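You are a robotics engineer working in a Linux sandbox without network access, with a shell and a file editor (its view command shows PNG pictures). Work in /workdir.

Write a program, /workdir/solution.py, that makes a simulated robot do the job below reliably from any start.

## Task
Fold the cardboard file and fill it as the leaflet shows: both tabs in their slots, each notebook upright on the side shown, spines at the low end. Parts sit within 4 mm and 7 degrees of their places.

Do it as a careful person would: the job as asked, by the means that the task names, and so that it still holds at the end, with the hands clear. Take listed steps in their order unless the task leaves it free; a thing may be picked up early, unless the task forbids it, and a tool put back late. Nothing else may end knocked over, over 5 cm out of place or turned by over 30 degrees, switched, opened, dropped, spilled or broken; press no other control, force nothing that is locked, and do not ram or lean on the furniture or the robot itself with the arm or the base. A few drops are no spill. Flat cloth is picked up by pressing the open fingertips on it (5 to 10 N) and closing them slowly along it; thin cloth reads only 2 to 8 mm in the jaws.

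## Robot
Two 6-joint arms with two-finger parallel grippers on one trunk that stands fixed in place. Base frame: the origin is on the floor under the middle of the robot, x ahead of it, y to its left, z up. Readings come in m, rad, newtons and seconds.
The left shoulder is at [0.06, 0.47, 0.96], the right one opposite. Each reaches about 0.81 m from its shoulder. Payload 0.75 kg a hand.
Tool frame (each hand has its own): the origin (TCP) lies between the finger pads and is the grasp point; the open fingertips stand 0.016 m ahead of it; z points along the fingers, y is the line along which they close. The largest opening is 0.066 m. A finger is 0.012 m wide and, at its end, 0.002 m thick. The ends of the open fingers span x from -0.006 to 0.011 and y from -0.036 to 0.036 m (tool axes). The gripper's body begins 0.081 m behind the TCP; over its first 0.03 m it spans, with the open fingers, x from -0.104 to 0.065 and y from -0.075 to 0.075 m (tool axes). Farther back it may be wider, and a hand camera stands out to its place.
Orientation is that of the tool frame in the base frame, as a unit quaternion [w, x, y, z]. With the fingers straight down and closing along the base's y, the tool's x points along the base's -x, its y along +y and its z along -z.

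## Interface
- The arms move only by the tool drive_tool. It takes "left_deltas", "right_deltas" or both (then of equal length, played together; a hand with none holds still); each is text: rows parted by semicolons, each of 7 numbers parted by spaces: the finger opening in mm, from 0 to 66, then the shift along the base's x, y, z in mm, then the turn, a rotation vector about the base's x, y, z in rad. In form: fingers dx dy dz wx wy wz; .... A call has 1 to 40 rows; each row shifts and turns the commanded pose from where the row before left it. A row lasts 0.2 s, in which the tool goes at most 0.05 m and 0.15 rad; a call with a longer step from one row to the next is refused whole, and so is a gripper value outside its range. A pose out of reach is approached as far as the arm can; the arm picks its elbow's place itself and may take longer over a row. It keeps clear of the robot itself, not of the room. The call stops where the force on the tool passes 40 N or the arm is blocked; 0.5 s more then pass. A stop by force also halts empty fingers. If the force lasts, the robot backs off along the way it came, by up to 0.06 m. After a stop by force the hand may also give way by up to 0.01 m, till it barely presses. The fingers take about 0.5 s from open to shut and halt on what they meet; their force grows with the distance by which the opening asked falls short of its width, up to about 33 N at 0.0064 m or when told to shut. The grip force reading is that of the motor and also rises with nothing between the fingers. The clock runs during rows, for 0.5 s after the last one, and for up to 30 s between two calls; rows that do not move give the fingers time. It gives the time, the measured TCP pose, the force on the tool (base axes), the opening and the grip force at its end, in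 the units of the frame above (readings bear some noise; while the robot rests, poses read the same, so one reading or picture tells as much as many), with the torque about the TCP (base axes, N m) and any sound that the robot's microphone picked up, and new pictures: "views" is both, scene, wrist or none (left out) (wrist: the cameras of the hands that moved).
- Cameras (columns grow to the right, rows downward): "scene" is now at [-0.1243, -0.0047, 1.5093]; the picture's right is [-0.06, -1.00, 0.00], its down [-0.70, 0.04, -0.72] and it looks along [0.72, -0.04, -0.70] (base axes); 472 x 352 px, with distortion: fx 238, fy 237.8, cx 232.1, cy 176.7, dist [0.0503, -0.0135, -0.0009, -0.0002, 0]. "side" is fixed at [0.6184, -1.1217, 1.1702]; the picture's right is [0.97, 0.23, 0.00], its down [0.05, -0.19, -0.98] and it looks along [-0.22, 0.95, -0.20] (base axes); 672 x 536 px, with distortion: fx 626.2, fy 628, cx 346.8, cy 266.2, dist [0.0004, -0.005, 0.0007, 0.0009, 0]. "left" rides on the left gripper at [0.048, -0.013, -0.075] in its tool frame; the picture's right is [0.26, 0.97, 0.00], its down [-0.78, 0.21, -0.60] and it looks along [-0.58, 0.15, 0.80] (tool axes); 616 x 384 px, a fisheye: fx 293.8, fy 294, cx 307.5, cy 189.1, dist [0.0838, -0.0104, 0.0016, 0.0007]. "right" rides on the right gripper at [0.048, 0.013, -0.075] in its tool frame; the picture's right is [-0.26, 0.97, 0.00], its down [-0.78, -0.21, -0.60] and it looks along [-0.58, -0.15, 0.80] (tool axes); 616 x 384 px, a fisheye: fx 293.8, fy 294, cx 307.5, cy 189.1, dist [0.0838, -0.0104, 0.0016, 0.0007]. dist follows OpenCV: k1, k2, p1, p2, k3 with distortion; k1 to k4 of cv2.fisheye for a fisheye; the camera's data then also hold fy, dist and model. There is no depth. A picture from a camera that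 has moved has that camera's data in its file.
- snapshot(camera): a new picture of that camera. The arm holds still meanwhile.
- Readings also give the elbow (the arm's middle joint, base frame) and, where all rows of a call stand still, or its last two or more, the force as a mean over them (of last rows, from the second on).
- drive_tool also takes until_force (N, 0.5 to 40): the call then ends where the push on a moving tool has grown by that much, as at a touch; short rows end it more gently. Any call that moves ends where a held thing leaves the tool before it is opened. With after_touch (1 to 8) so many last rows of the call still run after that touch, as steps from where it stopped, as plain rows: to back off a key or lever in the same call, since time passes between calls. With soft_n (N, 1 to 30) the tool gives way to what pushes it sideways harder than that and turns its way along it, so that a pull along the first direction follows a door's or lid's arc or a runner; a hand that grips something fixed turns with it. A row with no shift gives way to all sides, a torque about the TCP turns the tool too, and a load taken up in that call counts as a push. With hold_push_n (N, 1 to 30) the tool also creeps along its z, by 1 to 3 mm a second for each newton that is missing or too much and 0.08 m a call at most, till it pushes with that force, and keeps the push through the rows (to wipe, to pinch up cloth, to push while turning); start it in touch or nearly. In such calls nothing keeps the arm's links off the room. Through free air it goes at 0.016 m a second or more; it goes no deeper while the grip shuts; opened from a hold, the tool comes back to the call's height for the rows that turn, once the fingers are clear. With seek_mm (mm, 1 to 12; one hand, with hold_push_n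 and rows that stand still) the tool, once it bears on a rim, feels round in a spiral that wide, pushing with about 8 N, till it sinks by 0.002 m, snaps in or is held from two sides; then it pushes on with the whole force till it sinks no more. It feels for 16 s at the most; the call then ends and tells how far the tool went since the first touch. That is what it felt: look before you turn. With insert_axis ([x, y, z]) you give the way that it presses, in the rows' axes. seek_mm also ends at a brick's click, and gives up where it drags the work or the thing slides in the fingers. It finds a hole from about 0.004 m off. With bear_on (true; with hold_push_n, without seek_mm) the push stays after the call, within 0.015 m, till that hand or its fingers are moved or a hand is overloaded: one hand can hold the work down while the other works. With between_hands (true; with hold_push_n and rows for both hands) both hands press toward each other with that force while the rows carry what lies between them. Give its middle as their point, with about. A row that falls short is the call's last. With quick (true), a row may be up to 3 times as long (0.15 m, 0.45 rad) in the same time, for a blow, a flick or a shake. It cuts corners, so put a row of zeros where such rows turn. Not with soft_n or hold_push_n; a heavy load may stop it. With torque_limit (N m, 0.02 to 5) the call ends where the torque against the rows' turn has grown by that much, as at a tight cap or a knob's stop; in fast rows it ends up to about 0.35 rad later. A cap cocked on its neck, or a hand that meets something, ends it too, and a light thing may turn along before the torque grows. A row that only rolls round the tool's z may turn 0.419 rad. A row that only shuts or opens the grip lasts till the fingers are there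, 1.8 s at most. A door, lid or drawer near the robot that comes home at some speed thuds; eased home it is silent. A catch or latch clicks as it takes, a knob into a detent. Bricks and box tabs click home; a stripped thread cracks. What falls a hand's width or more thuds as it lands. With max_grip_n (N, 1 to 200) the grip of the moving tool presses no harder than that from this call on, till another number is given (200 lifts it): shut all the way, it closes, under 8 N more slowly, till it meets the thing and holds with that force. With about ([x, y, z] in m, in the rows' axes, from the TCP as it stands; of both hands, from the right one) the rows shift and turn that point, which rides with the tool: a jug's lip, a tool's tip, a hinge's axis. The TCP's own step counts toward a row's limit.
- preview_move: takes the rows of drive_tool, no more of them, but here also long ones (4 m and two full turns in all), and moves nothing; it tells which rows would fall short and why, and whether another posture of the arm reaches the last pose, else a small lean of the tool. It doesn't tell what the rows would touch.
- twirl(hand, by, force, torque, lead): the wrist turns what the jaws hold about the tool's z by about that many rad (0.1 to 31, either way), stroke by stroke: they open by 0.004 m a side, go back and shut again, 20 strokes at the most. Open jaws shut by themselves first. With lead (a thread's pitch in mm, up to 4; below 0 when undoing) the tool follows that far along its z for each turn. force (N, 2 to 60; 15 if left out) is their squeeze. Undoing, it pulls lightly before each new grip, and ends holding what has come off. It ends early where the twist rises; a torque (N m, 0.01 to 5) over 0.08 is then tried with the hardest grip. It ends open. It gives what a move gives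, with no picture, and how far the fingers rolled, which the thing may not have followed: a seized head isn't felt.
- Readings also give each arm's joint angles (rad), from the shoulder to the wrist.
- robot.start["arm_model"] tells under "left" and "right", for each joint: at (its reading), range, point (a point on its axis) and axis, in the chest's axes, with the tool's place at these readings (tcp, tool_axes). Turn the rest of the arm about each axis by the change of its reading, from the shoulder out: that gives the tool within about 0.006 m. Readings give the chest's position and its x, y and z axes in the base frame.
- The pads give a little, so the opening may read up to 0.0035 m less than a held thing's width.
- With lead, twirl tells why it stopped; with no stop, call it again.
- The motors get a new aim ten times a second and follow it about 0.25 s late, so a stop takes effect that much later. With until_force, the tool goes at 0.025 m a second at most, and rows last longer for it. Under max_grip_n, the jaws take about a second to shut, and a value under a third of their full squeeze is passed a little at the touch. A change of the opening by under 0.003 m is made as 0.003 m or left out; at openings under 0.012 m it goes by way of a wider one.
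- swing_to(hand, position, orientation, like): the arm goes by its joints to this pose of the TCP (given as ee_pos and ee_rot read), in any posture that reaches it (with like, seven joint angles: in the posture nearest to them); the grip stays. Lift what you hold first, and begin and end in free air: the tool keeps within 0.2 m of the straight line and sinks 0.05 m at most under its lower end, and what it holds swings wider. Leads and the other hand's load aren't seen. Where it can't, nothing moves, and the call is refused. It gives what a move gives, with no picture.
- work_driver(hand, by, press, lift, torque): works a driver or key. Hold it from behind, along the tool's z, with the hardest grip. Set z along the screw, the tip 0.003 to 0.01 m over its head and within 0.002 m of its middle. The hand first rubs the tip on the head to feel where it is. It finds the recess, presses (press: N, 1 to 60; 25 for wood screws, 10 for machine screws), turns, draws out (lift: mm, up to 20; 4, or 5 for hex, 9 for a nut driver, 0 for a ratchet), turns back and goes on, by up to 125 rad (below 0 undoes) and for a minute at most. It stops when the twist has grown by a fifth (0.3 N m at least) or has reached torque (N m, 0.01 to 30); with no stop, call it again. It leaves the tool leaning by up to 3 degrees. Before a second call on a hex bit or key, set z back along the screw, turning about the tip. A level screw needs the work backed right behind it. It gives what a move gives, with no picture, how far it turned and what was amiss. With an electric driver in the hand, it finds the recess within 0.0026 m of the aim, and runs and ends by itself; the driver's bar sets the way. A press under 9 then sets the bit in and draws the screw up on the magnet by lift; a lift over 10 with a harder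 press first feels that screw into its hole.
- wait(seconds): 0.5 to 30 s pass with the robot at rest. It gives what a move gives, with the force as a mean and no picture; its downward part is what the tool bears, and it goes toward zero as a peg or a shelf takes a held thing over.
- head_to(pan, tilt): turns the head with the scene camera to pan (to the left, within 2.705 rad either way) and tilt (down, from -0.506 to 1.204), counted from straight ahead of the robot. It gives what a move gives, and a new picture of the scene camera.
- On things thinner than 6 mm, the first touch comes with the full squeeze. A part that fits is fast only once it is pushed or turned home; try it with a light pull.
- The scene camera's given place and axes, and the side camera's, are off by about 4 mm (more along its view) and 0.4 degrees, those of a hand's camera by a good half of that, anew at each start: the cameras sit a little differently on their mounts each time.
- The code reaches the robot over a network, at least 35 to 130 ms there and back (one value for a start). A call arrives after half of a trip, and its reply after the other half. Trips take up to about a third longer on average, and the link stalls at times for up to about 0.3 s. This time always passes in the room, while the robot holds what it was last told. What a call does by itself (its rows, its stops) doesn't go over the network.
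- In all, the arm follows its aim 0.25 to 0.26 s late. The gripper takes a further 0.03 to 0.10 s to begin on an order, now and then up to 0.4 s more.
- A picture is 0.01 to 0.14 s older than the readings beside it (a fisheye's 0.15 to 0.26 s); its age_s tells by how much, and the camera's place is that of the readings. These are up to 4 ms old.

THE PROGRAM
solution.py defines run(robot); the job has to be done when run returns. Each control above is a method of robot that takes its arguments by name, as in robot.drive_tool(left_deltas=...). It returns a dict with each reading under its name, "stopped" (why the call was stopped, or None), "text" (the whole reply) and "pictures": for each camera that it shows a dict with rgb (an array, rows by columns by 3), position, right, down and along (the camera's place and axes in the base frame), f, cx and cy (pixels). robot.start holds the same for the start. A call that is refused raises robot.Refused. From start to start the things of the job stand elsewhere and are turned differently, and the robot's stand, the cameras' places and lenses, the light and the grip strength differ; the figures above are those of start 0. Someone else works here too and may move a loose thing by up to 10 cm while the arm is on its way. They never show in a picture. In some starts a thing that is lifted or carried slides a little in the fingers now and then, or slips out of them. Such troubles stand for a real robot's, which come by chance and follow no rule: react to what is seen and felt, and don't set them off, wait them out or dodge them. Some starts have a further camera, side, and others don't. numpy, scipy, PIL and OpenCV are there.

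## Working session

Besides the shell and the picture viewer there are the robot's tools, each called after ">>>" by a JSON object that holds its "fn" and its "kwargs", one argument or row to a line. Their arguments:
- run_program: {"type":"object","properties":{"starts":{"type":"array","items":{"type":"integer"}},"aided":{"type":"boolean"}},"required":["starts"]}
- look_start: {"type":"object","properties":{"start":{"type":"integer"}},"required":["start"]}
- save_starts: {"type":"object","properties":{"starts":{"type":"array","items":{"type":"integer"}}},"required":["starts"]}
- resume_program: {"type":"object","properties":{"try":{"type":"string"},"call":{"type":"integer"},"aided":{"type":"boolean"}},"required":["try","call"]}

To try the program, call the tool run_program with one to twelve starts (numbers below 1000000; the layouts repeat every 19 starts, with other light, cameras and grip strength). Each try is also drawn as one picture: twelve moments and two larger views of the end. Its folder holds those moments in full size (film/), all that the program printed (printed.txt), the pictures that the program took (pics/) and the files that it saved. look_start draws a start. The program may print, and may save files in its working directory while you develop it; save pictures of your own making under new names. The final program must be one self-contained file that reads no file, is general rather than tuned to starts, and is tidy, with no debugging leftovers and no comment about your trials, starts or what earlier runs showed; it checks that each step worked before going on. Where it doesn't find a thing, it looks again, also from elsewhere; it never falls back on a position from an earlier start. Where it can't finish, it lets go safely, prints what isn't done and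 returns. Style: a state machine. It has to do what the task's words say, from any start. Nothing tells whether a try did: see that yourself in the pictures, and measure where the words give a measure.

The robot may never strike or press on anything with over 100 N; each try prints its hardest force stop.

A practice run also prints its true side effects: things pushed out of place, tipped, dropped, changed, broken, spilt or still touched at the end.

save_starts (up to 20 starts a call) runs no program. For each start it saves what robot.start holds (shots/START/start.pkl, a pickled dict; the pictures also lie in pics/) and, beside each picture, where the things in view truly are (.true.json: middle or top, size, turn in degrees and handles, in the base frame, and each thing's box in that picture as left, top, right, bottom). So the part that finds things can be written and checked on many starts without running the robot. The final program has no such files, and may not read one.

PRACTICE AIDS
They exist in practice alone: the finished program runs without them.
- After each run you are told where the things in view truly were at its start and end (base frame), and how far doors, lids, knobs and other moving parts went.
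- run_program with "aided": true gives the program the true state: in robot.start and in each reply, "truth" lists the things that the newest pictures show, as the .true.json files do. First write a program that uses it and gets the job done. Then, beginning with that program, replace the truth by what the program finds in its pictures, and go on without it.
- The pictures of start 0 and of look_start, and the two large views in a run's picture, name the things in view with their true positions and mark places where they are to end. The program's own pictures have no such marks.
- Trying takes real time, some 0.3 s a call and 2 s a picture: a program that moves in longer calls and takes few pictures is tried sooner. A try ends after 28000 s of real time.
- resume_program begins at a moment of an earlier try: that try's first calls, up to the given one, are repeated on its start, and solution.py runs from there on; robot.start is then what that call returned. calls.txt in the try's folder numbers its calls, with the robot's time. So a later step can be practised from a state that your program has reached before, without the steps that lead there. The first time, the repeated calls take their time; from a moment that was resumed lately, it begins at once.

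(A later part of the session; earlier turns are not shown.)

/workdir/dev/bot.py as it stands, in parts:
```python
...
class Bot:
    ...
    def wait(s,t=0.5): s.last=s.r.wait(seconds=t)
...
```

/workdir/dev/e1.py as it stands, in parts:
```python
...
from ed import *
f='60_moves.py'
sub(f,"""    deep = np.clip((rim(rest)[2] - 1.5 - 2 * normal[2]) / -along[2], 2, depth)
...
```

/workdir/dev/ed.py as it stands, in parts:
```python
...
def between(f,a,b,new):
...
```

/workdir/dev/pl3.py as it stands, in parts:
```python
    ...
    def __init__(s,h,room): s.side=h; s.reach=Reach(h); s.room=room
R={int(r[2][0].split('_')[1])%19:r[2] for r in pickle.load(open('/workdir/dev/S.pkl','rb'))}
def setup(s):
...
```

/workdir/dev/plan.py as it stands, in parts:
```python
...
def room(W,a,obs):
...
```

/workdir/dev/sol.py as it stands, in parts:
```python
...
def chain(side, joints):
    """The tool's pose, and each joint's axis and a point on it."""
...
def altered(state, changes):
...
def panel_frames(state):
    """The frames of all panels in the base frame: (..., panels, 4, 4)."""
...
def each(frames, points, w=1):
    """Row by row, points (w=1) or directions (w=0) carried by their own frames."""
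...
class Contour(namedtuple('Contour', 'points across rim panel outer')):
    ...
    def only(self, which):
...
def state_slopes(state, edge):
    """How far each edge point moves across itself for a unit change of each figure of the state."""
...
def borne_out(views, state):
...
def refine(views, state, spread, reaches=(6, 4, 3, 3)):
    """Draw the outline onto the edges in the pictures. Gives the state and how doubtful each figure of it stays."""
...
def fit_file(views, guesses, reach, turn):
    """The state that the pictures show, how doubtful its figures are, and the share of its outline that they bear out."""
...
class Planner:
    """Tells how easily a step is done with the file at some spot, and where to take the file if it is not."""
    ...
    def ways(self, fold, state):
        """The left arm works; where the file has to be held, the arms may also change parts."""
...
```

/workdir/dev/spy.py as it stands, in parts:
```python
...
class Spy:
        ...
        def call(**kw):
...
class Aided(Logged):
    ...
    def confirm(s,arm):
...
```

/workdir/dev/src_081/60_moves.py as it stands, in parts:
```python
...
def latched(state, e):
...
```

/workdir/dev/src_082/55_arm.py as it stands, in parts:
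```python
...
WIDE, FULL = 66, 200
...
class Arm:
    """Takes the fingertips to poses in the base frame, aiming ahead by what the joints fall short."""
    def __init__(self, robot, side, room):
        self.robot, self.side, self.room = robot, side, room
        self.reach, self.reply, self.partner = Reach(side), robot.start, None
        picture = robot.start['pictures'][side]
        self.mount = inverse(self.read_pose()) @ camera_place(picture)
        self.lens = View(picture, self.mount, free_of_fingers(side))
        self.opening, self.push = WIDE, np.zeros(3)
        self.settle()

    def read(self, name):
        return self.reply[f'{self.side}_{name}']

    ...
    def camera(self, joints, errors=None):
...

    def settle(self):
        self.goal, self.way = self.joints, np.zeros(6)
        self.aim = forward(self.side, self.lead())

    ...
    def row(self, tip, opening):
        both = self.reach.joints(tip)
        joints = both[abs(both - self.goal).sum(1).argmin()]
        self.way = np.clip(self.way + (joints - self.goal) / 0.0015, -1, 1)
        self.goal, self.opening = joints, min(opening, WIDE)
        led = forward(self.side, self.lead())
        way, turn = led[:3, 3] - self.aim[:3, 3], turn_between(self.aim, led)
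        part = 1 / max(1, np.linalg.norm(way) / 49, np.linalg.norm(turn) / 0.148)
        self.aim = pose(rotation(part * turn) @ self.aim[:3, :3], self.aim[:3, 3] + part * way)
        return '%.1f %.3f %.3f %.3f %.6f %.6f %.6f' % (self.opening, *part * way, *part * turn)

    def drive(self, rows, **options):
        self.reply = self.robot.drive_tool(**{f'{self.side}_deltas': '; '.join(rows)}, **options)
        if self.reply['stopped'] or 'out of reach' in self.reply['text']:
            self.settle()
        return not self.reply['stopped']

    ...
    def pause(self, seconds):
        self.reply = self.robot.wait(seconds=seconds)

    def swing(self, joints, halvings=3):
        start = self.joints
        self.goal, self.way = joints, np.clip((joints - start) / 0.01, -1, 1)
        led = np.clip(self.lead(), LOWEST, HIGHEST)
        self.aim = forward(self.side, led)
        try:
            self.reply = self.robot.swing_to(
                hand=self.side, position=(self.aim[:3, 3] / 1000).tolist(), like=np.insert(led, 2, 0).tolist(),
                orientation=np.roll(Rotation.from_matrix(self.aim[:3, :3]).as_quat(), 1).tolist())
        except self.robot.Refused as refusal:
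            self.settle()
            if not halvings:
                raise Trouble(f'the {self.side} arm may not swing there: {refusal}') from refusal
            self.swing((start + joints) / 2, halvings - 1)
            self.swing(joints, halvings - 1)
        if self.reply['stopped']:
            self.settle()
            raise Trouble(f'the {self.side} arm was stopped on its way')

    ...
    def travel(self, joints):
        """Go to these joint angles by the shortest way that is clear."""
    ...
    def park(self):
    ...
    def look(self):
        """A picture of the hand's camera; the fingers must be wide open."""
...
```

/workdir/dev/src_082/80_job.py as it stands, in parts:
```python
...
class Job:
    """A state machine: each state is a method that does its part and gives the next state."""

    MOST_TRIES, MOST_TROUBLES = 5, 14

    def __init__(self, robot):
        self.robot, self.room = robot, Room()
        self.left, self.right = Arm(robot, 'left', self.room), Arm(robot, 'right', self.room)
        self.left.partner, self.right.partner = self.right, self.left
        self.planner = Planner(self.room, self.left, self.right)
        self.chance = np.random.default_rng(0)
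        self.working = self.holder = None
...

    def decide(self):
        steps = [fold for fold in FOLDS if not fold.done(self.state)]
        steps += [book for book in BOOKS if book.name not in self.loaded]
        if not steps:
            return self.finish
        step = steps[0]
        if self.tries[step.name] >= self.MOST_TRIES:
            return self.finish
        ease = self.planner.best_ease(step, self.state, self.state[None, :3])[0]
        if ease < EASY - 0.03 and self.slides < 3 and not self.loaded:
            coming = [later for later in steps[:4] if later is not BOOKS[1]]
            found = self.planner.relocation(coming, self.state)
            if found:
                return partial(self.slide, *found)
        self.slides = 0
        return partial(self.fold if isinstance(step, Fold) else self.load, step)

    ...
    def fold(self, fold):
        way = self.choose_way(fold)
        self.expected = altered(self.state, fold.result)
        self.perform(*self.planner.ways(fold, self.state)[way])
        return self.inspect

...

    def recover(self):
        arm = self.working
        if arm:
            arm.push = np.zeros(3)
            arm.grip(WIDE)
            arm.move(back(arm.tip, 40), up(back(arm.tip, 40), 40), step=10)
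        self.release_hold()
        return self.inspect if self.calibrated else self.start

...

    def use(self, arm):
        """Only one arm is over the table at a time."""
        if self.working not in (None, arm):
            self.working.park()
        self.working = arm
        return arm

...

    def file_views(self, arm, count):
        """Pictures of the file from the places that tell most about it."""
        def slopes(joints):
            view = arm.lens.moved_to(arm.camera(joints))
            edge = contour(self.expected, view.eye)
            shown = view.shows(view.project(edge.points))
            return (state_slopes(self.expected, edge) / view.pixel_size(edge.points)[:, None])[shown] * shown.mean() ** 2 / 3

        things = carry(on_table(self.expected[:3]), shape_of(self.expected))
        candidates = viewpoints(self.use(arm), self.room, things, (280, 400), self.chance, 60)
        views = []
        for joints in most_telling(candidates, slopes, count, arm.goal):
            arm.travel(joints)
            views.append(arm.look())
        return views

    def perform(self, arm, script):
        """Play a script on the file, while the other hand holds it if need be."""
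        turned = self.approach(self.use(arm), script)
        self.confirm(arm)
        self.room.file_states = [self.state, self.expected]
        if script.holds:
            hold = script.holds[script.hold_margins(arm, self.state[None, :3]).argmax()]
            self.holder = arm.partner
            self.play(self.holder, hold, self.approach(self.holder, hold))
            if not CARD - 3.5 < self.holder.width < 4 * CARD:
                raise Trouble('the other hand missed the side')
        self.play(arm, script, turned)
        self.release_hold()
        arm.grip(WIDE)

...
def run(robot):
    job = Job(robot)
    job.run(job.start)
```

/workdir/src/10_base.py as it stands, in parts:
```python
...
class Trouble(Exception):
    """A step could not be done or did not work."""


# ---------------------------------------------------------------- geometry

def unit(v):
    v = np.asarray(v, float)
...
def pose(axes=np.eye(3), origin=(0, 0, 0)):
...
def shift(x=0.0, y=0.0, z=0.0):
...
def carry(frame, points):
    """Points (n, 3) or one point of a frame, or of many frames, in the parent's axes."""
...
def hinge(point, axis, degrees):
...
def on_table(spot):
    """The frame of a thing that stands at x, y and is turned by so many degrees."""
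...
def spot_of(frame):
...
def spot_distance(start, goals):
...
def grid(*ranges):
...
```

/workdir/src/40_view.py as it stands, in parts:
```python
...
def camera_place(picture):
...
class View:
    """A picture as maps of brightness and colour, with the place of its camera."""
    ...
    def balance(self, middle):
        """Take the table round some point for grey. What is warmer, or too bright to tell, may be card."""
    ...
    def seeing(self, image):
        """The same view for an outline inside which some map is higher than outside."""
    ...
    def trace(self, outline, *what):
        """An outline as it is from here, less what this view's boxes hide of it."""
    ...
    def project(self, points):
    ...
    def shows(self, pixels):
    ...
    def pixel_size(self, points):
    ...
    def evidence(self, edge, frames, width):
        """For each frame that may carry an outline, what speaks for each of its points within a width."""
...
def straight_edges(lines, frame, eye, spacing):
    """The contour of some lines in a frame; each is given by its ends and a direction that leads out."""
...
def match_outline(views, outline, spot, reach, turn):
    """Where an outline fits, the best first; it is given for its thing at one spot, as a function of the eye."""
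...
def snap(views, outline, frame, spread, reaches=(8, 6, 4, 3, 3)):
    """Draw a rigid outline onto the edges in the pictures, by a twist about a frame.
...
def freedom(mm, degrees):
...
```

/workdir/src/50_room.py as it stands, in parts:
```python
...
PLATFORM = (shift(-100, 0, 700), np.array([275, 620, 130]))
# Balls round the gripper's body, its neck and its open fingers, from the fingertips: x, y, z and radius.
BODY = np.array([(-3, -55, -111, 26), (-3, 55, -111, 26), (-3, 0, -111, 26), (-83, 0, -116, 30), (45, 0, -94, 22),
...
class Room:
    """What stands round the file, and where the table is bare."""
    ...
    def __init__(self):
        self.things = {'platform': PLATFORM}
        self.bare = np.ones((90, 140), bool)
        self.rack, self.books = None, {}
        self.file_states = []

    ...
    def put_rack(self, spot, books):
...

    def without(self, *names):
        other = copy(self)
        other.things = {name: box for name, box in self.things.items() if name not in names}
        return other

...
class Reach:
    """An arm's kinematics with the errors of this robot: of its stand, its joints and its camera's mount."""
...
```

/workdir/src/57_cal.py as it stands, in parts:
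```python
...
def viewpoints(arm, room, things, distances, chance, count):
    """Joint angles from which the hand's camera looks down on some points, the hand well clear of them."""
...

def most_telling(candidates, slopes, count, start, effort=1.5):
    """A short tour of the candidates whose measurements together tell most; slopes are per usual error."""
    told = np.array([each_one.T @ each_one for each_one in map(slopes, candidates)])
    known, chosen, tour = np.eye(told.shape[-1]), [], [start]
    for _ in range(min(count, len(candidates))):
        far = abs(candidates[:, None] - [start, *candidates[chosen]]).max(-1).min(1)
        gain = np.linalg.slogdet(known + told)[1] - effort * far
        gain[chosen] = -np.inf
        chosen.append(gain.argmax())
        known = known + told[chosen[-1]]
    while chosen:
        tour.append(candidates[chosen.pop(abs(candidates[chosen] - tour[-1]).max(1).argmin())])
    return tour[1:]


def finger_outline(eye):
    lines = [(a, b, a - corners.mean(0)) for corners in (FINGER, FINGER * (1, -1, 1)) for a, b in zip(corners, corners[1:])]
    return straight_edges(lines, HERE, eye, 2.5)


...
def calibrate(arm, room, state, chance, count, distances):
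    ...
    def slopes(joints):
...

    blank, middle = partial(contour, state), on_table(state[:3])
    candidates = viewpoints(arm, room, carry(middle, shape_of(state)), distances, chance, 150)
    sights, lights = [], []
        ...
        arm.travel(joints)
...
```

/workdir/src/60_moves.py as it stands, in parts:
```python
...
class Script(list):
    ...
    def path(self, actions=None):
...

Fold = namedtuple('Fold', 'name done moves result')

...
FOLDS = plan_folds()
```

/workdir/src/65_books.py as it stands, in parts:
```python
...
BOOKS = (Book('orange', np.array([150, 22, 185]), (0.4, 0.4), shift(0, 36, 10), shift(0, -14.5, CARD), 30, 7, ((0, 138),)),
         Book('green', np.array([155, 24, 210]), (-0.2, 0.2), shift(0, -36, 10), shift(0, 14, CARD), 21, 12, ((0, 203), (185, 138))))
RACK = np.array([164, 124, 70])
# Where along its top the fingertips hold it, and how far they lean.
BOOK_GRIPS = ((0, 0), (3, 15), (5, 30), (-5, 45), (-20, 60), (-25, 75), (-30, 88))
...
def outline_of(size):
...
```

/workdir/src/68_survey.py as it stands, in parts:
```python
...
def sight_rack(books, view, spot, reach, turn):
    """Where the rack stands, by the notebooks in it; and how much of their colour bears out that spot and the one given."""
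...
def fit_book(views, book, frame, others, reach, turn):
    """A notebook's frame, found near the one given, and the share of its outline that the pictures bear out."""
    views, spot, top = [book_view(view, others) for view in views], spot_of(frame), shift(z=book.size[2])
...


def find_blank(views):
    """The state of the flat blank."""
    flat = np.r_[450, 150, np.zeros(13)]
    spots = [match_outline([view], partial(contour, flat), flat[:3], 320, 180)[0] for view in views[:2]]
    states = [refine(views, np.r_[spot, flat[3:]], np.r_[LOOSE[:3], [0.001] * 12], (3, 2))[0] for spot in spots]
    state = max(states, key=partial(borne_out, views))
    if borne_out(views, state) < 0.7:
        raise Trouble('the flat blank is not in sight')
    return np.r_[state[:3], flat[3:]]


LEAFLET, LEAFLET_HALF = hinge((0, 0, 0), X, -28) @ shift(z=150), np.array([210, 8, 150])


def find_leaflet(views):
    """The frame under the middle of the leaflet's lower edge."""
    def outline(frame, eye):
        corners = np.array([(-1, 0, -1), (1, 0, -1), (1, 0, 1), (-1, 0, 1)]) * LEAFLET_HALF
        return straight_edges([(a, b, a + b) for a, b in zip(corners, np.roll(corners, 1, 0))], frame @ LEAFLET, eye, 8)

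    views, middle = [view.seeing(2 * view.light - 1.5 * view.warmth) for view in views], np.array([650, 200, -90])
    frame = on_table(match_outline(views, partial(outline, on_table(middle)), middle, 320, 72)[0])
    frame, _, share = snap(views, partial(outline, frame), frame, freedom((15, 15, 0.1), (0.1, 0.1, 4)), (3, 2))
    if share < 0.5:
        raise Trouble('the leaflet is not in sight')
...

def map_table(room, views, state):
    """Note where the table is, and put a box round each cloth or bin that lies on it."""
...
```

```bash
sleep 420; cat /tmp/bash_jobs.1000/9267ad642020/stdout; tail -n +5 /tmp/pl3.txt
```

```text
277
070_17:38 crease tall wall:2(0.41) [ 0.09  0.25 -0.07]
070_9:60 fold first side:0(0.44) [ 0.07 -0.16 -0.1 ]
070_9:66 fold first side:0(0.44) [ 0.05 -0.12 -0.11]
074_8:44 slide l [ 380   20 -130] [ 0.19  0.1  -0.01]
075_2:4 lift first low ear:0(0.61) [ 0.14  0.12 -0.05]
077_6:44 stand first side:1(0.27) [ 0.31  0.41 -0.06]
077_6:50 stand second side:2(-1.00) [ 0.26  0.16 -0.1 ]
078_2:4 lift first low ear:0(0.61) [0.15 0.16 0.  ]
079_2:32 slide l [ 360  120 -100] [ 0.16  0.22 -0.01]
079_4:36 fold first side:2(0.55) [0.08 0.09 0.01]
080_13:46 curl low wall:5(0.34) [0.14 0.14 0.01]
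080_2:38 curl low wall:0(0.44) [ 0.19  0.16 -0.01]
081_2:36 slide l [ 340  120 -100] [ 0.18  0.24 -0.01]
0 [-0.16  0.09  0.28  0.44  0.53  0.57  0.59  0.61] [-0.11 -0.07 -0.02  0.01  0.03  0.07  0.13  0.15]
1 [-0.2  -0.16 -0.11  0.05  0.18  0.3   0.43  0.51] [-0.82 -0.77 -0.64 -0.44 -0.31 -0.18 -0.07 -0.03]
2 [-0.34 -0.3  -0.27 -0.19 -0.11  0.    0.16  0.24] [-1.35 -0.9  -0.77 -0.55 -0.37 -0.22 -0.09 -0.04]
3 [-0.36 -0.33 -0.3  -0.23 -0.18 -0.09  0.06  0.16] [-5.79 -0.74 -0.35 -0.19 -0.13 -0.08 -0.04 -0.01]
0 [371 168 -71]: 1>l[420 140 -70] 9>l[400 200 -30] 13>l[380 40 -110] 19>l[360 40 130] 20:((-25,75),(0,138),0)(0.28) 21:((-25,75),(0,203),70)(0.22) 146s
1 [345 136 -70]: 1>l[400 80 -70] 4>l[440 80 -70] 6>l[360 100 -70] 9>l[320 300 -100] 11>l[360 140 -60] 13>l[360 40 -110] 20>l[360 -60 -10] 20:((-25,75),(0,138),0)(0.39) 21:((-5,45),(0,203),70)(0.46) 132s
2 [442 311 -102]: 6>l[320 360 -90] 10>l[440 340 -100] 14>l[340 120 -100] 20>l[300 -20 140] 20:((0,0),(0,138),70)(0.36) 21:((0,0),(185,138),70)(0.42) 260s
3 [371 341 -88]: 2>l[340 220 -50] 5>l[340 420 -110] 13>l[380 220 -100] 16>l[420 160 110] 20>l[300 20 110] 20:((3,15),(0,138),0)(0.41) 21:((3,15),(185,138),0)(0.47) 195s
4 [417 309 -108]: 3>l[440 340 -100] 6>l[320 360 -90] 10>l[440 340 -100] 14>l[400 220 -70] 16>l[340 140 90] 20>l[260 40 90] 20:((3,15),(0,138),0)(0.41) 21:((3,15),(185,138),0)(0.48) 342s
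5 [417 102 -96]: 4>l[440 240 -70] 9>l[420 440 -120] 14>l[320 80 100] 20:((-30,88),(0,138),0)(0.43) 21:((5,30),(185,138),0)(0.38) 172s
4 [417 309 -108]: 3>l[440 340 -100] 6>l[320 360 -90] 10>l[440 340 -100] 14>l[400 220 -70] 16>l[340 140 90] 20>l[260 40 90] 20:((3,15),(0,138),0)(0.41) 21:((3,15),(185,138),0)(0.48) 342s
5 [417 102 -96]: 4>l[440 240 -70] 9>l[420 440 -120] 14>l[320 80 100] 20:((-30,88),(0,138),0)(0.43) 21:((5,30),(185,138),0)(0.38) 172s
6 [433 363 -109]: 6>l[340 400 -80] 10>l[460 400 -90] 14>l[400 200 -70] 16>l[400 140 90] 20>l[260 40 80] 20:((3,15),(0,138),0)(0.41) 21:((3,15),(185,138),0)(0.46) 265s
7 [389 322 -79]: 4>l[420 460 -120] 6>l[320 420 -100] 13>l[400 140 -120] 16>l[420 160 110] 20>l[260 40 100] 20:((3,15),(0,138),0)(0.40) 21:((3,15),(185,138),0)(0.48) 152s
8 [309 165 -50]: 0>l[400 200 -80] 3>l[420 100 -70] 6>l[320 240 -90] 10>l[420 240 -40] 13>l[380 100 -100] 20>l[340 -20 0] 20:((-30,88),(0,138),0)(0.43) 21:((-5,45),(0,203),70)(0.40) 154s
9 [356 265 -73]: 1>l[440 140 -80] 6>l[340 260 -90] 12>l[360 340 -100] 14>l[300 140 -90] 20>l[360 20 20] 20:((-25,75),(0,138),0)(0.34) 21:((-5,45),(0,203),0)(0.49) 167s
10 [515 289 -122]: 3>l[440 300 -70] 9>l[440 440 -120] 14>l[320 120 -100] 20>l[360 -40 20] 20:((0,0),(0,138),0)(0.33) 21:((5,30),(0,203),0)(0.44) 119s
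11 [365 313 -109]: 3>l[360 340 -80] 4>l[380 280 -60] 5>l[340 420 -110] 13>l[400 160 -120] 16>l[420 140 100] 20>l[320 60 40] 20:((-25,75),(0,138),0)(0.42) 21:((5,30),(185,138),0)(0.46) 112s
```

```bash
cd /workdir; python3 - <<'E'
import sys,re; sys.path.insert(0,'/workdir/dev'); from ed import *
between('68_survey.py','def find_blank','def map_table','''def find_blank(views):
    """The state of the flat blank."""
    flat = np.r_[450, 150, np.zeros(13)]
    spot = match_outline(views[:1], partial(contour, flat), flat[:3], 400, 180)[0]
    spot = refine(views, np.r_[spot, flat[3:]], np.r_[LOOSE[:3], [0.001] * 12], (3, 2))[0][:3]
    if borne_out(views, np.r_[spot, flat[3:]]) < 0.7:
        raise Trouble('the flat blank is not in sight')
    return np.r_[spot, flat[3:]]


def sight_leaflet(views, spot, reach, turn):
    """Where the middle of the leaflet's lower edge is, and the share of its outline that the pictures bear out."""
    def outline(spot, eye):
        corners = np.array([(-1, 0, -1), (1, 0, -1), (1, 0, 1), (-1, 0, 1)]) * LEAFLET_HALF
        lines = [(a, b, a + b) for a, b in zip(corners, np.roll(corners, 1, 0))]
        return straight_edges(lines, on_table(spot) @ LEAFLET, eye, 8)

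    views = [view.seeing(2 * view.light - 1.5 * view.warmth) for view in views]
    spot = match_outline(views, partial(outline, spot), spot, reach, turn)[0]
    frame, _, share = snap(views, partial(outline, spot), on_table(spot), freedom((15, 15, 0.1), (0.1, 0.1, 4)), (3, 2))
    return spot_of(frame), share


''')
sub('50_room.py',"# Balls round","LEAFLET, LEAFLET_HALF = hinge((0, 0, 0), X, -28) @ shift(z=150), np.array([210, 8, 150])\nRACK = np.array([164, 124, 70])\n# Balls round")
sub('65_books.py',"RACK = np.array([164, 124, 70])\n","")
sub('50_room.py',"    def without(self","""    def put_leaflet(self, spot):
        self.leaflet, self.things['leaflet'] = spot, (on_table(spot) @ LEAFLET, LEAFLET_HALF)
        self.things.setdefault('wall', (on_table(spot) @ shift(y=250), np.array([500, 50, 900])))

    def without(self""")
sub('50_room.py',"self.rack, self.books = None, {}","self.rack, self.leaflet, self.books = None, None, {}")
# sounds
sub('55_arm.py',"self.opening, self.push = WIDE, np.zeros(3)","self.opening, self.push, self.clicks = WIDE, np.zeros(3), 0")
sub('55_arm.py',"    def read(self, name):","""    def call(self, control, **arguments):
        self.reply = getattr(self.robot, control)(**arguments)
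        self.clicks += len(re.findall(r'heard:.*click', self.reply['text']))

    def read(self, name):""")
sub('55_arm.py',"self.reply = self.robot.drive_tool(**{","self.call('drive_tool', **{")
sub('55_arm.py',"self.reply = self.robot.wait(seconds=seconds)","self.call('wait', seconds=seconds)")
sub('55_arm.py',"""self.reply = self.robot.swing_to(
                hand=self.side, position=(self.aim[:3, 3] / 1000).tolist(), like=np.insert(led, 2, 0).tolist(),
                orientation=np.roll(Rotation.from_matrix(self.aim[:3, :3]).as_quat(), 1).tolist())""","""self.call('swing_to', hand=self.side, position=(self.aim[:3, 3] / 1000).tolist(), like=np.insert(led, 2, 0).tolist(),
                      orientation=np.roll(Rotation.from_matrix(self.aim[:3, :3]).as_quat(), 1).tolist())""")
sub('55_arm.py',"    def settle(self):",'''    def boxes(self, tip):
        """Boxes round the fingers, the hand and the links, with the fingertips at some pose."""
        joints = self.nearest(tip)
        tool, axes, points = chain(self.side, joints)
        boxes = [(tip @ shift(z=-48), np.array([18, 45, 50])), (tip @ shift(-22, 0, -165), np.array([92, 80, 72]))]
        for a, b in ((points[1], points[2]), (points[2], points[3])):
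            boxes.append((hand((a + b) / 2, b - a, axes[1]), np.array([45, 45, np.linalg.norm(b - a) / 2 + 45])))
        return boxes

    def nearest(self, tip):
        both = self.reach.joints(tip)
        return both[abs(both - self.goal).sum(1).argmin()]

    def settle(self):''')
sub('55_arm.py',"""        joints = self.nearest(tip)
        tool, axes, points = chain(self.side, joints)
""","""        _, axes, points = chain(self.side, self.nearest(tip))
""")
sub('55_arm.py',"""        both = self.reach.joints(tip)
        joints = both[abs(both - self.goal).sum(1).argmin()]
        self.way""","""        joints = self.nearest(tip)
        self.way""")
between('57_cal.py','def most_telling','def finger_outline','''def most_telling(candidates, slopes, count, start, had=(), effort=1.5):
    """A short tour of the candidates whose measurements add most to those had; slopes are per usual error."""
    told = np.array([each_one.T @ each_one for each_one in map(slopes, [*candidates, *had])])
    told, known = told[:len(candidates)], np.eye(told.shape[-1]) + told[len(candidates):].sum(0)
    chosen, tour = [], [start]
    for _ in range(min(count, len(candidates))):
        far = abs(candidates[:, None] - [start, *candidates[chosen]]).max(-1).min(1)
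        gain = np.linalg.slogdet(known + told)[1] - effort * far
        gain[chosen] = -np.inf
        chosen.append(gain.argmax())
        known = known + told[chosen[-1]]
    while chosen:
        tour.append(candidates[chosen.pop(abs(candidates[chosen] - tour[-1]).max(1).argmin())])
    return tour[1:]


''')
sub('57_cal.py',"    blank, middle = partial(contour, state), on_table(state[:3])\n","    arm.reach, blank, middle = Reach(arm.side), partial(contour, state), on_table(state[:3])\n")
E
cat > src/75_eyes.py <<'E'

# ----------------------------------------------------------------- looking

class Eyes:
    """Chooses where to look from, and tells what is there."""

    def __init__(self, robot, room):
        self.robot, self.room = robot, room
        self.chance = np.random.default_rng(0)

    def scene(self, *head):
        reply = self.robot.head_to(pan=head[0], tilt=head[1]) if head else self.robot.snapshot(camera='scene')
        picture = reply['pictures']['scene']
        return View(picture, camera_place(picture)).balance(np.array([450, 150]))

    def survey(self, elsewhere):
        """Find everything on the table with the head's camera; gives the state of the blank."""
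        aside = elsewhere * self.chance.uniform(-1, 1, 2) * (0.3, 0.12)
        views = [self.scene(*np.array([pan, 0.8]) + aside) for pan in (0.6, -0.35, 0.15)][::-1]
        state = find_blank(views)
        rack, merit, _ = sight_rack(BOOKS, views[0], np.array([550, 0, 0]), 416, 180)
        leaflet, share = sight_leaflet(views, np.array([650, 200, -90]), 352, 78)
        if merit < 1 or share < 0.5:
            raise Trouble(f'the {"rack" if merit < 1 else "leaflet"} is not in sight')
        self.room.put_rack(rack, BOOKS)
        self.room.put_leaflet(leaflet)
        map_table(self.room, views, state)
        return state

    def look_round(self, waiting):
        """Notice if the rack, with the notebooks that wait in it, or the leaflet has been moved."""
        view = self.scene()
        if waiting:
            rack, merit, before = sight_rack(waiting, view, self.room.rack, 112, 48)
            if merit > max(1, 1.5 * before):
                self.room.put_rack(rack, waiting)
        leaflet, share = sight_leaflet([view], self.room.leaflet, 112, 42)
        if share > 0.8:
            self.room.put_leaflet(leaflet)

    def sight_file(self, state, reach, turn):
        """Where the head's camera sees the file in some shape."""
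        return match_outline([self.scene()], partial(contour, state), state[:3], reach, turn)[0]

    def places(self, arm, things, slopes, count, had=(), distances=(280, 400)):
        """Joint angles for looking at some points; slopes tells what a view measures."""
        candidates = viewpoints(arm, self.room, things, distances, self.chance, 60)
        return most_telling(candidates, lambda joints: slopes(arm.lens.but(place=arm.camera(joints))), count, arm.goal, had)

    @staticmethod
    def look_from(arm, places):
        views = []
        for joints in places:
            arm.travel(joints)
            views.append(arm.look())
        return views

    def file_places(self, arm, state, focus, count, had, boxes):
        """Where to look at the file from, above all at some of its panels."""
        def slopes(view):
            edge = view.but(boxes=boxes).trace(contour, state)
            shown = view.shows(view.project(edge.points))
            in_focus = (shown * focus[edge.panel]).sum() / focus[EDGE_PANEL].sum()
            return (state_slopes(state, edge) / view.pixel_size(edge.points)[:, None])[shown] * shown.mean() ** 2 * (0.1 + in_focus)

        points = each(panel_frames(state)[EDGE_PANEL], EDGE_POINTS)
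        stressed = np.resize(points[focus[EDGE_PANEL]][::7], (len(points) // 10, 3))
        return self.places(arm, np.vstack([points[::7], stressed]), slopes, count, had)

    def find_file(self, arm, guesses, creases, boxes):
        """The file's state. Looks again while it is unclear, above all at some creases, or not as first guessed."""
        focus = np.array([name in creases or not creases for name in PANELS])
        watched = [0, 1, *[SLOT[name] for name in creases if name[0] not in ('top', 'inner')]]
        expected, aim, places, views = guesses[0], guesses[0], [], []
        for count in (2, 1, 1):
            more = self.file_places(arm, aim, focus, count, places, boxes)
            places += more
            views += [view.balance(aim[:2]).but(boxes=boxes) for view in self.look_from(arm, more)]
            state, doubt, share = fit_file(views, guesses, 24, 9)
            if share < 0.8:
                state, doubt, share = max((state, doubt, share), fit_file(views, guesses, 160, 60), key=lambda fit: fit[2])
            surprising = any(fold.done(state) != fold.done(expected) for fold in FOLDS)
            if share > 0.87 and doubt[watched].max() < 3.5 and (len(views) > 2 or not surprising):
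                break
            if share > 0.65:
                aim, guesses = state, [np.r_[state[:3], guess[3:]] for guess in guesses]
        if share < 0.75:
            raise Lost('the file is not where it should be')
        return state

    @staticmethod
    def still_there(arm, state):
        """Whether the hand's camera, from where it is, sees the file as it was."""
        view = arm.look()
        edge = view.trace(contour, state)
        merit = view.evidence(edge.only(edge.outer), pose(origin=grid((0, -4, 4), (0, -4, 4), [0])), 4)
        return merit.sum(1).max() >= 0.22 * np.count_nonzero(merit[0])

    def book_places(self, arm, book, frame, boxes, count, had=()):
        def slopes(view):
            edge = view.but(boxes=boxes).trace(book_outline, book, frame)
            shown = view.shows(view.project(edge.points))
            return view.slopes(edge, frame)[shown] * freedom(1, 0.3) * shown.sum() / (len(shown) + 10)

        return self.places(arm, carry(frame, outline_of(book.size))[1::2], slopes, count, had, (250, 380))

    def find_book(self, arm, book, boxes):
        """The frame of a notebook that stands about where it was last seen."""
        frame, places, views = self.room.books[book.name], [], []
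        for count in (2, 1):
            more = self.book_places(arm, book, frame, boxes, count, places)
            places += more
            views += self.look_from(arm, more)
            found, share = fit_book(views, book, frame, boxes, 32, 12)
            if share > 0.75:
                return found
        raise Trouble(f'the {book.name} notebook is not where it should be')
E
python3 - <<'E'
import sys,re; sys.path.insert(0,'/workdir/dev'); from ed import *
sub('10_base.py','''    """A step could not be done or did not work."""
''','''    """A step could not be done or did not work."""


class Lost(Trouble):
    """The file has to be searched for."""
''')
between('80_job.py','    MOST_TRIES, MOST_TROUBLES','    def decide(self):','''    MOST_TRIES, MOST_TROUBLES = 6, 20

    def __init__(self, robot):
        self.robot, self.room = robot, Room()
        self.left, self.right = Arm(robot, 'left', self.room), Arm(robot, 'right', self.room)
        self.left.partner, self.right.partner = self.right, self.left
        self.eyes, self.planner = Eyes(robot, self.room), Planner(self.room, self.left, self.right)
        self.working = self.holder = self.doubted = None
        self.calibrated = False
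        self.state = self.expected = None
        self.clicked, self.loaded = set(), []
        self.tries, self.slides, self.troubles = Counter(), 0, 0

    def run(self, state):
        while state:
            try:
                state = state()
            except (Trouble, self.robot.Refused) as trouble:
                print('Trouble:', trouble)
                self.troubles += 1
                state = partial(self.recover, trouble) if self.troubles <= self.MOST_TROUBLES else None

    # ------------------------------------------------------------- states

    def survey(self):
        for arm in (self.left, self.right):
            arm.park()
        self.believe(self.eyes.survey(elsewhere=self.troubles > 0))
        return self.calibrate

    def calibrate(self):
        for arm, count, distances in ((self.left, 9, (280, 380)), (self.right, 6, (300, 500))):
            calibrate(self.use(arm), self.room, self.state, self.eyes.chance, count, distances)
            self.use(None)
            if spot_distance(self.state[:3], self.eyes.sight_file(self.state, 112, 48)) > 12:
                raise Trouble('the blank was moved while it was measured')
        self.calibrated = True
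        return self.inspect

    def search(self):
        self.use(None)
        self.expected = np.r_[self.eyes.sight_file(self.expected, 320, 180), self.expected[3:]]
        self.room.file_states.append(self.expected)
        return self.inspect

    def inspect(self):
        guesses = [self.expected, np.r_[self.expected[:3], self.state[3:]], self.state]
        guesses += [altered(self.expected, fold.result) for e in (LOW, TALL) if latched(self.expected, e) and e not in self.clicked
                    for fold in FOLDS if fold.name == f'curl the {END_WORD[e]} wall']
        guesses = [guess for i, guess in enumerate(guesses) if all(abs(guess - other).max() > 3 for other in guesses[:i])]
        coming = [fold for fold in FOLDS if not fold.done(self.expected)][:1]
        creases = {name for name, slot in SLOT.items() if abs(self.expected - self.state)[slot] > 8}
        creases |= {name for fold in coming for name in list(fold.result)[:1]}
        boxes = [self.room.things[name] for name in self.loaded]
        self.believe(self.eyes.find_file(self.use(self.left), guesses, creases, boxes))
        self.eyes.look_round([book for book in BOOKS if book.name not in self.loaded])
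        return self.decide

''')
sub('80_job.py',"""        self.perform(*self.planner.ways(fold, self.state)[way])
""","""        clicks = self.left.clicks + self.right.clicks
        self.perform(*self.planner.ways(fold, self.state)[way])
        if self.left.clicks + self.right.clicks > clicks:
            self.clicked |= {e for e in (LOW, TALL) if ('inner', e) in fold.result and latched(self.expected, e)}
""")
sub('80_job.py',"def recover(self):","def recover(self, trouble):")
sub('80_job.py',"        return self.inspect if self.calibrated else self.start","""        if not self.calibrated:
            return self.survey
        return self.search if isinstance(trouble, Lost) else self.inspect""")
between('80_job.py',"    def file_views","    def perform","")
sub('80_job.py',"    def use(self, arm):","""    def believe(self, state):
        self.state = self.expected = state
        self.room.file_states = [state]

    def use(self, arm):""")
sub('80_job.py',"""        self.confirm(arm)
""","""        doubted, self.doubted = self.doubted, None
        if (doubted is None or spot_distance(doubted, self.state[:3]) > 5) and not self.eyes.still_there(arm, self.state):
            self.expected, self.doubted = self.state, self.state[:3]
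            raise Trouble('the file does not look as it did')
""")
sub('80_job.py',"job.run(job.start)","job.run(job.survey)")
sub('60_moves.py',"Fold = namedtuple(","END_WORD = {LOW: 'low', TALL: 'tall'}\nFold = namedtuple(")
E
grep -n "" src/80_job.py | sed -n 60,125p; tail -n +13 /tmp/pl3.txt
```

```text
60:        boxes = [self.room.things[name] for name in self.loaded]
61:        self.believe(self.eyes.find_file(self.use(self.left), guesses, creases, boxes))
62:        self.eyes.look_round([book for book in BOOKS if book.name not in self.loaded])
63:        return self.decide
64:
65:    def decide(self):
66:        steps = [fold for fold in FOLDS if not fold.done(self.state)]
67:        steps += [book for book in BOOKS if book.name not in self.loaded]
68:        if not steps:
69:            return self.finish
70:        step = steps[0]
71:        if self.tries[step.name] >= self.MOST_TRIES:
72:            return self.finish
73:        ease = self.planner.best_ease(step, self.state, self.state[None, :3])[0]
74:        if ease < EASY - 0.03 and self.slides < 3 and not self.loaded:
75:            coming = [later for later in steps[:4] if later is not BOOKS[1]]
76:            found = self.planner.relocation(coming, self.state)
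77:            if found:
78:                return partial(self.slide, *found)
79:        self.slides = 0
80:        return partial(self.fold if isinstance(step, Fold) else self.load, step)
81:
82:    def slide(self, arm, script):
83:        self.slides += 1
84:        self.expected = np.r_[spot_of(on_table(self.state[:3]) @ script.carried[-1]), self.state[3:]]
85:        self.perform(arm, script)
86:        return self.inspect
87:
88:    def fold(self, fold):
89:        way = self.choose_way(fold)
90:        self.expected = altered(self.state, fold.result)
91:        clicks = self.left.clicks + self.right.clicks
92:        self.perform(*self.planner.ways(fold, self.state)[way])
93:        if self.left.clicks + self.right.clicks > clicks:
94:            self.clicked |= {e for e in (LOW, TALL) if ('inner', e) in fold.result and latched(self.expected, e)}
95:        return self.inspect
96:
97:    def load(self, book):
98:        arm = self.use(self.right)
99:        self.find_books()
100:        way = ways_to_load(book)[self.choose_way(book)]
101:        margins = self.planner.book_margins(book, way, self.state[None, :3])[..., 0]
102:        flip, posture = np.unravel_index(margins.argmax(), margins.shape)
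103:        hold = book_hold(book, *way[0]) @ (FLIP if flip else HERE)
104:        place = on_table(self.state[:3]) @ book.place
105:        tips = book_route(book, self.room.books[book.name], place[None], *way[1:])[0] @ hold
106:        arm.travel(arm.reach.joints(back(tips[0], 75))[posture])
107:        arm.grip(46, FULL)
108:        if not arm.move(tips[0], step=8):
109:            raise Trouble(f'the hand met something over the {book.name} notebook')
110:        arm.grip(0)
111:        if abs(arm.width - book.size[1] + 1.5) > 3.5:
112:            raise Trouble(f'the fingers missed the {book.name} notebook')
113:        arm.push = 3 * Z
114:        arm.move(*tips[1:3], step=10)
115:        arm.move(*tips[3:11])
116:        arm.move(up(tips[12], 130), step=4)
117:        arm.move(tips[12], step=7)
118:        arm.push = np.zeros(3)
119:        arm.grip(book.size[1] + 8)
120:        arm.move(up(tips[12], book.depth + 15), step=8)
121:        arm.grip(WIDE)
122:        self.room.put(book, place)
123:        self.loaded.append(book.name)
124:        return self.decide
125:
```

```bash
cd /workdir; ls; wc -l src/*.py; ls dev; ls runs | tail -8
```

```text
dev
pics
runs
shots
solution.py
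src
start0
  128 src/10_base.py
   66 src/20_kin.py
  178 src/30_card.py
  196 src/40_view.py
  105 src/45_fit.py
  116 src/50_room.py
  184 src/55_arm.py
  104 src/57_cal.py
  399 src/60_moves.py
   39 src/65_books.py
  109 src/68_survey.py
  103 src/70_plan.py
  117 src/75_eyes.py
  218 src/80_job.py
 2062 total
S.pkl
__pycache__
a.png
an1.py
an2.py
an3.py
an4.py
blank.py
bot.py
build.py
cal1.pkl
cal1.py
cal2.py
cal3.py
cal4.py
cal5.py
cal6.py
ds.py
e.py
e1.py
ed.py
fit0.py
gap1.py
geo.py
leaf.py
leaf2.py
lib.py
m_left0.png
m_left1.png
m_scene0.png
m_scene1.png
m_side0.png
m_side1.png
o
ops.py
ops2.py
ops_old.py
p1.txt
p2.txt
pf.py
pl1.py
pl2.py
pl3.py
plan.py
show.py
sol.py
spy.py
src_072
src_077
src_081
src_082
t1.py
t2.py
t3.py
tb.py
tf.py
th.py
top.py
ts.py
vb.py
vf.py
views.py
vs.py
080_start13
080_start17
080_start2
080_start4
081_start17
081_start2
081_start4
081_start8
```

```bash
cd /workdir; cat src/80_job.py
```

```text
# ------------------------------------------------------------------ the job

class Job:
    """A state machine: each state is a method that does its part and gives the next state."""

    MOST_TRIES, MOST_TROUBLES = 6, 20

    def __init__(self, robot):
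        self.robot, self.room = robot, Room()
        self.left, self.right = Arm(robot, 'left', self.room), Arm(robot, 'right', self.room)
        self.left.partner, self.right.partner = self.right, self.left
        self.eyes, self.planner = Eyes(robot, self.room), Planner(self.room, self.left, self.right)
        self.working = self.holder = self.doubted = None
        self.calibrated = False
        self.state = self.expected = None
        self.clicked, self.loaded = set(), []
        self.tries, self.slides, self.troubles = Counter(), 0, 0

    def run(self, state):
        while state:
            try:
                state = state()
            except (Trouble, self.robot.Refused) as trouble:
                print('Trouble:', trouble)
                self.troubles += 1
                state = partial(self.recover, trouble) if self.troubles <= self.MOST_TROUBLES else None

    # ------------------------------------------------------------- states

    def survey(self):
        for arm in (self.left, self.right):
            arm.park()
        self.believe(self.eyes.survey(elsewhere=self.troubles > 0))
        return self.calibrate

    def calibrate(self):
        for arm, count, distances in ((self.left, 9, (280, 380)), (self.right, 6, (300, 500))):
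            calibrate(self.use(arm), self.room, self.state, self.eyes.chance, count, distances)
            self.use(None)
            if spot_distance(self.state[:3], self.eyes.sight_file(self.state, 112, 48)) > 12:
                raise Trouble('the blank was moved while it was measured')
        self.calibrated = True
        return self.inspect

    def search(self):
        self.use(None)
        self.expected = np.r_[self.eyes.sight_file(self.expected, 320, 180), self.expected[3:]]
        self.room.file_states.append(self.expected)
        return self.inspect

    def inspect(self):
        guesses = [self.expected, np.r_[self.expected[:3], self.state[3:]], self.state]
        guesses += [altered(self.expected, fold.result) for e in (LOW, TALL) if latched(self.expected, e) and e not in self.clicked
                    for fold in FOLDS if fold.name == f'curl the {END_WORD[e]} wall']
        guesses = [guess for i, guess in enumerate(guesses) if all(abs(guess - other).max() > 3 for other in guesses[:i])]
        coming = [fold for fold in FOLDS if not fold.done(self.expected)][:1]
        creases = {name for name, slot in SLOT.items() if abs(self.expected - self.state)[slot] > 8}
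        creases |= {name for fold in coming for name in list(fold.result)[:1]}
        boxes = [self.room.things[name] for name in self.loaded]
        self.believe(self.eyes.find_file(self.use(self.left), guesses, creases, boxes))
        self.eyes.look_round([book for book in BOOKS if book.name not in self.loaded])
        return self.decide

    def decide(self):
        steps = [fold for fold in FOLDS if not fold.done(self.state)]
        steps += [book for book in BOOKS if book.name not in self.loaded]
        if not steps:
            return self.finish
        step = steps[0]
        if self.tries[step.name] >= self.MOST_TRIES:
            return self.finish
        ease = self.planner.best_ease(step, self.state, self.state[None, :3])[0]
        if ease < EASY - 0.03 and self.slides < 3 and not self.loaded:
            coming = [later for later in steps[:4] if later is not BOOKS[1]]
            found = self.planner.relocation(coming, self.state)
            if found:
                return partial(self.slide, *found)
        self.slides = 0
        return partial(self.fold if isinstance(step, Fold) else self.load, step)

    def slide(self, arm, script):
        self.slides += 1
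        self.expected = np.r_[spot_of(on_table(self.state[:3]) @ script.carried[-1]), self.state[3:]]
        self.perform(arm, script)
        return self.inspect

    def fold(self, fold):
        way = self.choose_way(fold)
        self.expected = altered(self.state, fold.result)
        clicks = self.left.clicks + self.right.clicks
        self.perform(*self.planner.ways(fold, self.state)[way])
        if self.left.clicks + self.right.clicks > clicks:
            self.clicked |= {e for e in (LOW, TALL) if ('inner', e) in fold.result and latched(self.expected, e)}
        return self.inspect

    def load(self, book):
        arm = self.use(self.right)
        self.find_books()
        way = ways_to_load(book)[self.choose_way(book)]
        margins = self.planner.book_margins(book, way, self.state[None, :3])[..., 0]
        flip, posture = np.unravel_index(margins.argmax(), margins.shape)
        hold = book_hold(book, *way[0]) @ (FLIP if flip else HERE)
        place = on_table(self.state[:3]) @ book.place
        tips = book_route(book, self.room.books[book.name], place[None], *way[1:])[0] @ hold
        arm.travel(arm.reach.joints(back(tips[0], 75))[posture])
        arm.grip(46, FULL)
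        if not arm.move(tips[0], step=8):
            raise Trouble(f'the hand met something over the {book.name} notebook')
        arm.grip(0)
        if abs(arm.width - book.size[1] + 1.5) > 3.5:
            raise Trouble(f'the fingers missed the {book.name} notebook')
        arm.push = 3 * Z
        arm.move(*tips[1:3], step=10)
        arm.move(*tips[3:11])
        arm.move(up(tips[12], 130), step=4)
        arm.move(tips[12], step=7)
        arm.push = np.zeros(3)
        arm.grip(book.size[1] + 8)
        arm.move(up(tips[12], book.depth + 15), step=8)
        arm.grip(WIDE)
        self.room.put(book, place)
        self.loaded.append(book.name)
        return self.decide

    def recover(self, trouble):
        arm = self.working
        if arm:
            arm.push = np.zeros(3)
            arm.grip(WIDE)
            arm.move(back(arm.tip, 40), up(back(arm.tip, 40), 40), step=10)
        self.release_hold()
        if not self.calibrated:
            return self.survey
        return self.search if isinstance(trouble, Lost) else self.inspect

    def finish(self):
        self.use(None)

    # ------------------------------------------------------------ helpers

    def believe(self, state):
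        self.state = self.expected = state
        self.room.file_states = [state]

    def use(self, arm):
        """Only one arm is over the table at a time."""
        if self.working not in (None, arm):
            self.working.park()
        self.working = arm
        return arm

    def choose_way(self, step):
        ease = self.planner.ease(step, self.state, self.state[None, :3])[:, 0]
        self.tries[step.name] += 1
        if ease.max() < BARELY:
            raise Trouble(f'no room to {step.name}')
        worth = [min(e, 0.3) - 0.005 * way - 0.06 * self.tries[step.name, way] - (e < BARELY) for way, e in enumerate(ease)]
        way = int(np.argmax(worth))
        self.tries[step.name, way] += 1
        return way

    def perform(self, arm, script):
        """Play a script on the file, while the other hand holds it if need be."""
        turned = self.approach(self.use(arm), script)
        doubted, self.doubted = self.doubted, None
        if (doubted is None or spot_distance(doubted, self.state[:3]) > 5) and not self.eyes.still_there(arm, self.state):
            self.expected, self.doubted = self.state, self.state[:3]
            raise Trouble('the file does not look as it did')
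        self.room.file_states = [self.state, self.expected]
        if script.holds:
            hold = script.holds[script.hold_margins(arm, self.state[None, :3]).argmax()]
            self.holder = arm.partner
            self.play(self.holder, hold, self.approach(self.holder, hold))
            if not CARD - 3.5 < self.holder.width < 4 * CARD:
                raise Trouble('the other hand missed the side')
        self.play(arm, script, turned)
        self.release_hold()
        arm.grip(WIDE)

    def approach(self, arm, script):
        """Go to where a script begins, in the posture that suits it best; gives the way round of the hand."""
        margins = script.margins(arm, self.state[None, :3])[..., 0]
        flip, posture = np.unravel_index(margins.argmax(), margins.shape)
        turned = FLIP if flip else HERE
        arm.travel(arm.reach.joints(on_table(self.state[:3]) @ script.path()[0] @ turned)[posture])
        return turned

    def play(self, arm, script, turned):
        arm.grip(script[0][2]['opening'], FULL)
        halted = False
        for i, (action, args, options) in enumerate(script):
            if action == 'go_on_alone':
                self.release_hold()
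                continue
            if action != 'move':
                getattr(arm, action)(*args)
                continue
            tips = on_table(self.state[:3]) @ np.array(args) @ turned
            first = np.linalg.norm((tips - arm.tip)[:, :3, 3], axis=1).argmin() if halted else 0
            opening = np.broadcast_to(arm.opening if options['opening'] is None else options['opening'], len(tips))[first:]
            halted = not arm.move(*tips[first:], **{**options, 'opening': opening})
            if halted and i < script.approach:
                raise Trouble('the hand met something on its way to the card')

    def release_hold(self):
        arm, self.holder = self.holder, None
        if arm:
            arm.press(0)
            arm.grip(26)
            arm.move(back(arm.tip, 85))
            arm.grip(WIDE)
            arm.park()


def run(robot):
    job = Job(robot)
    job.run(job.survey)
```

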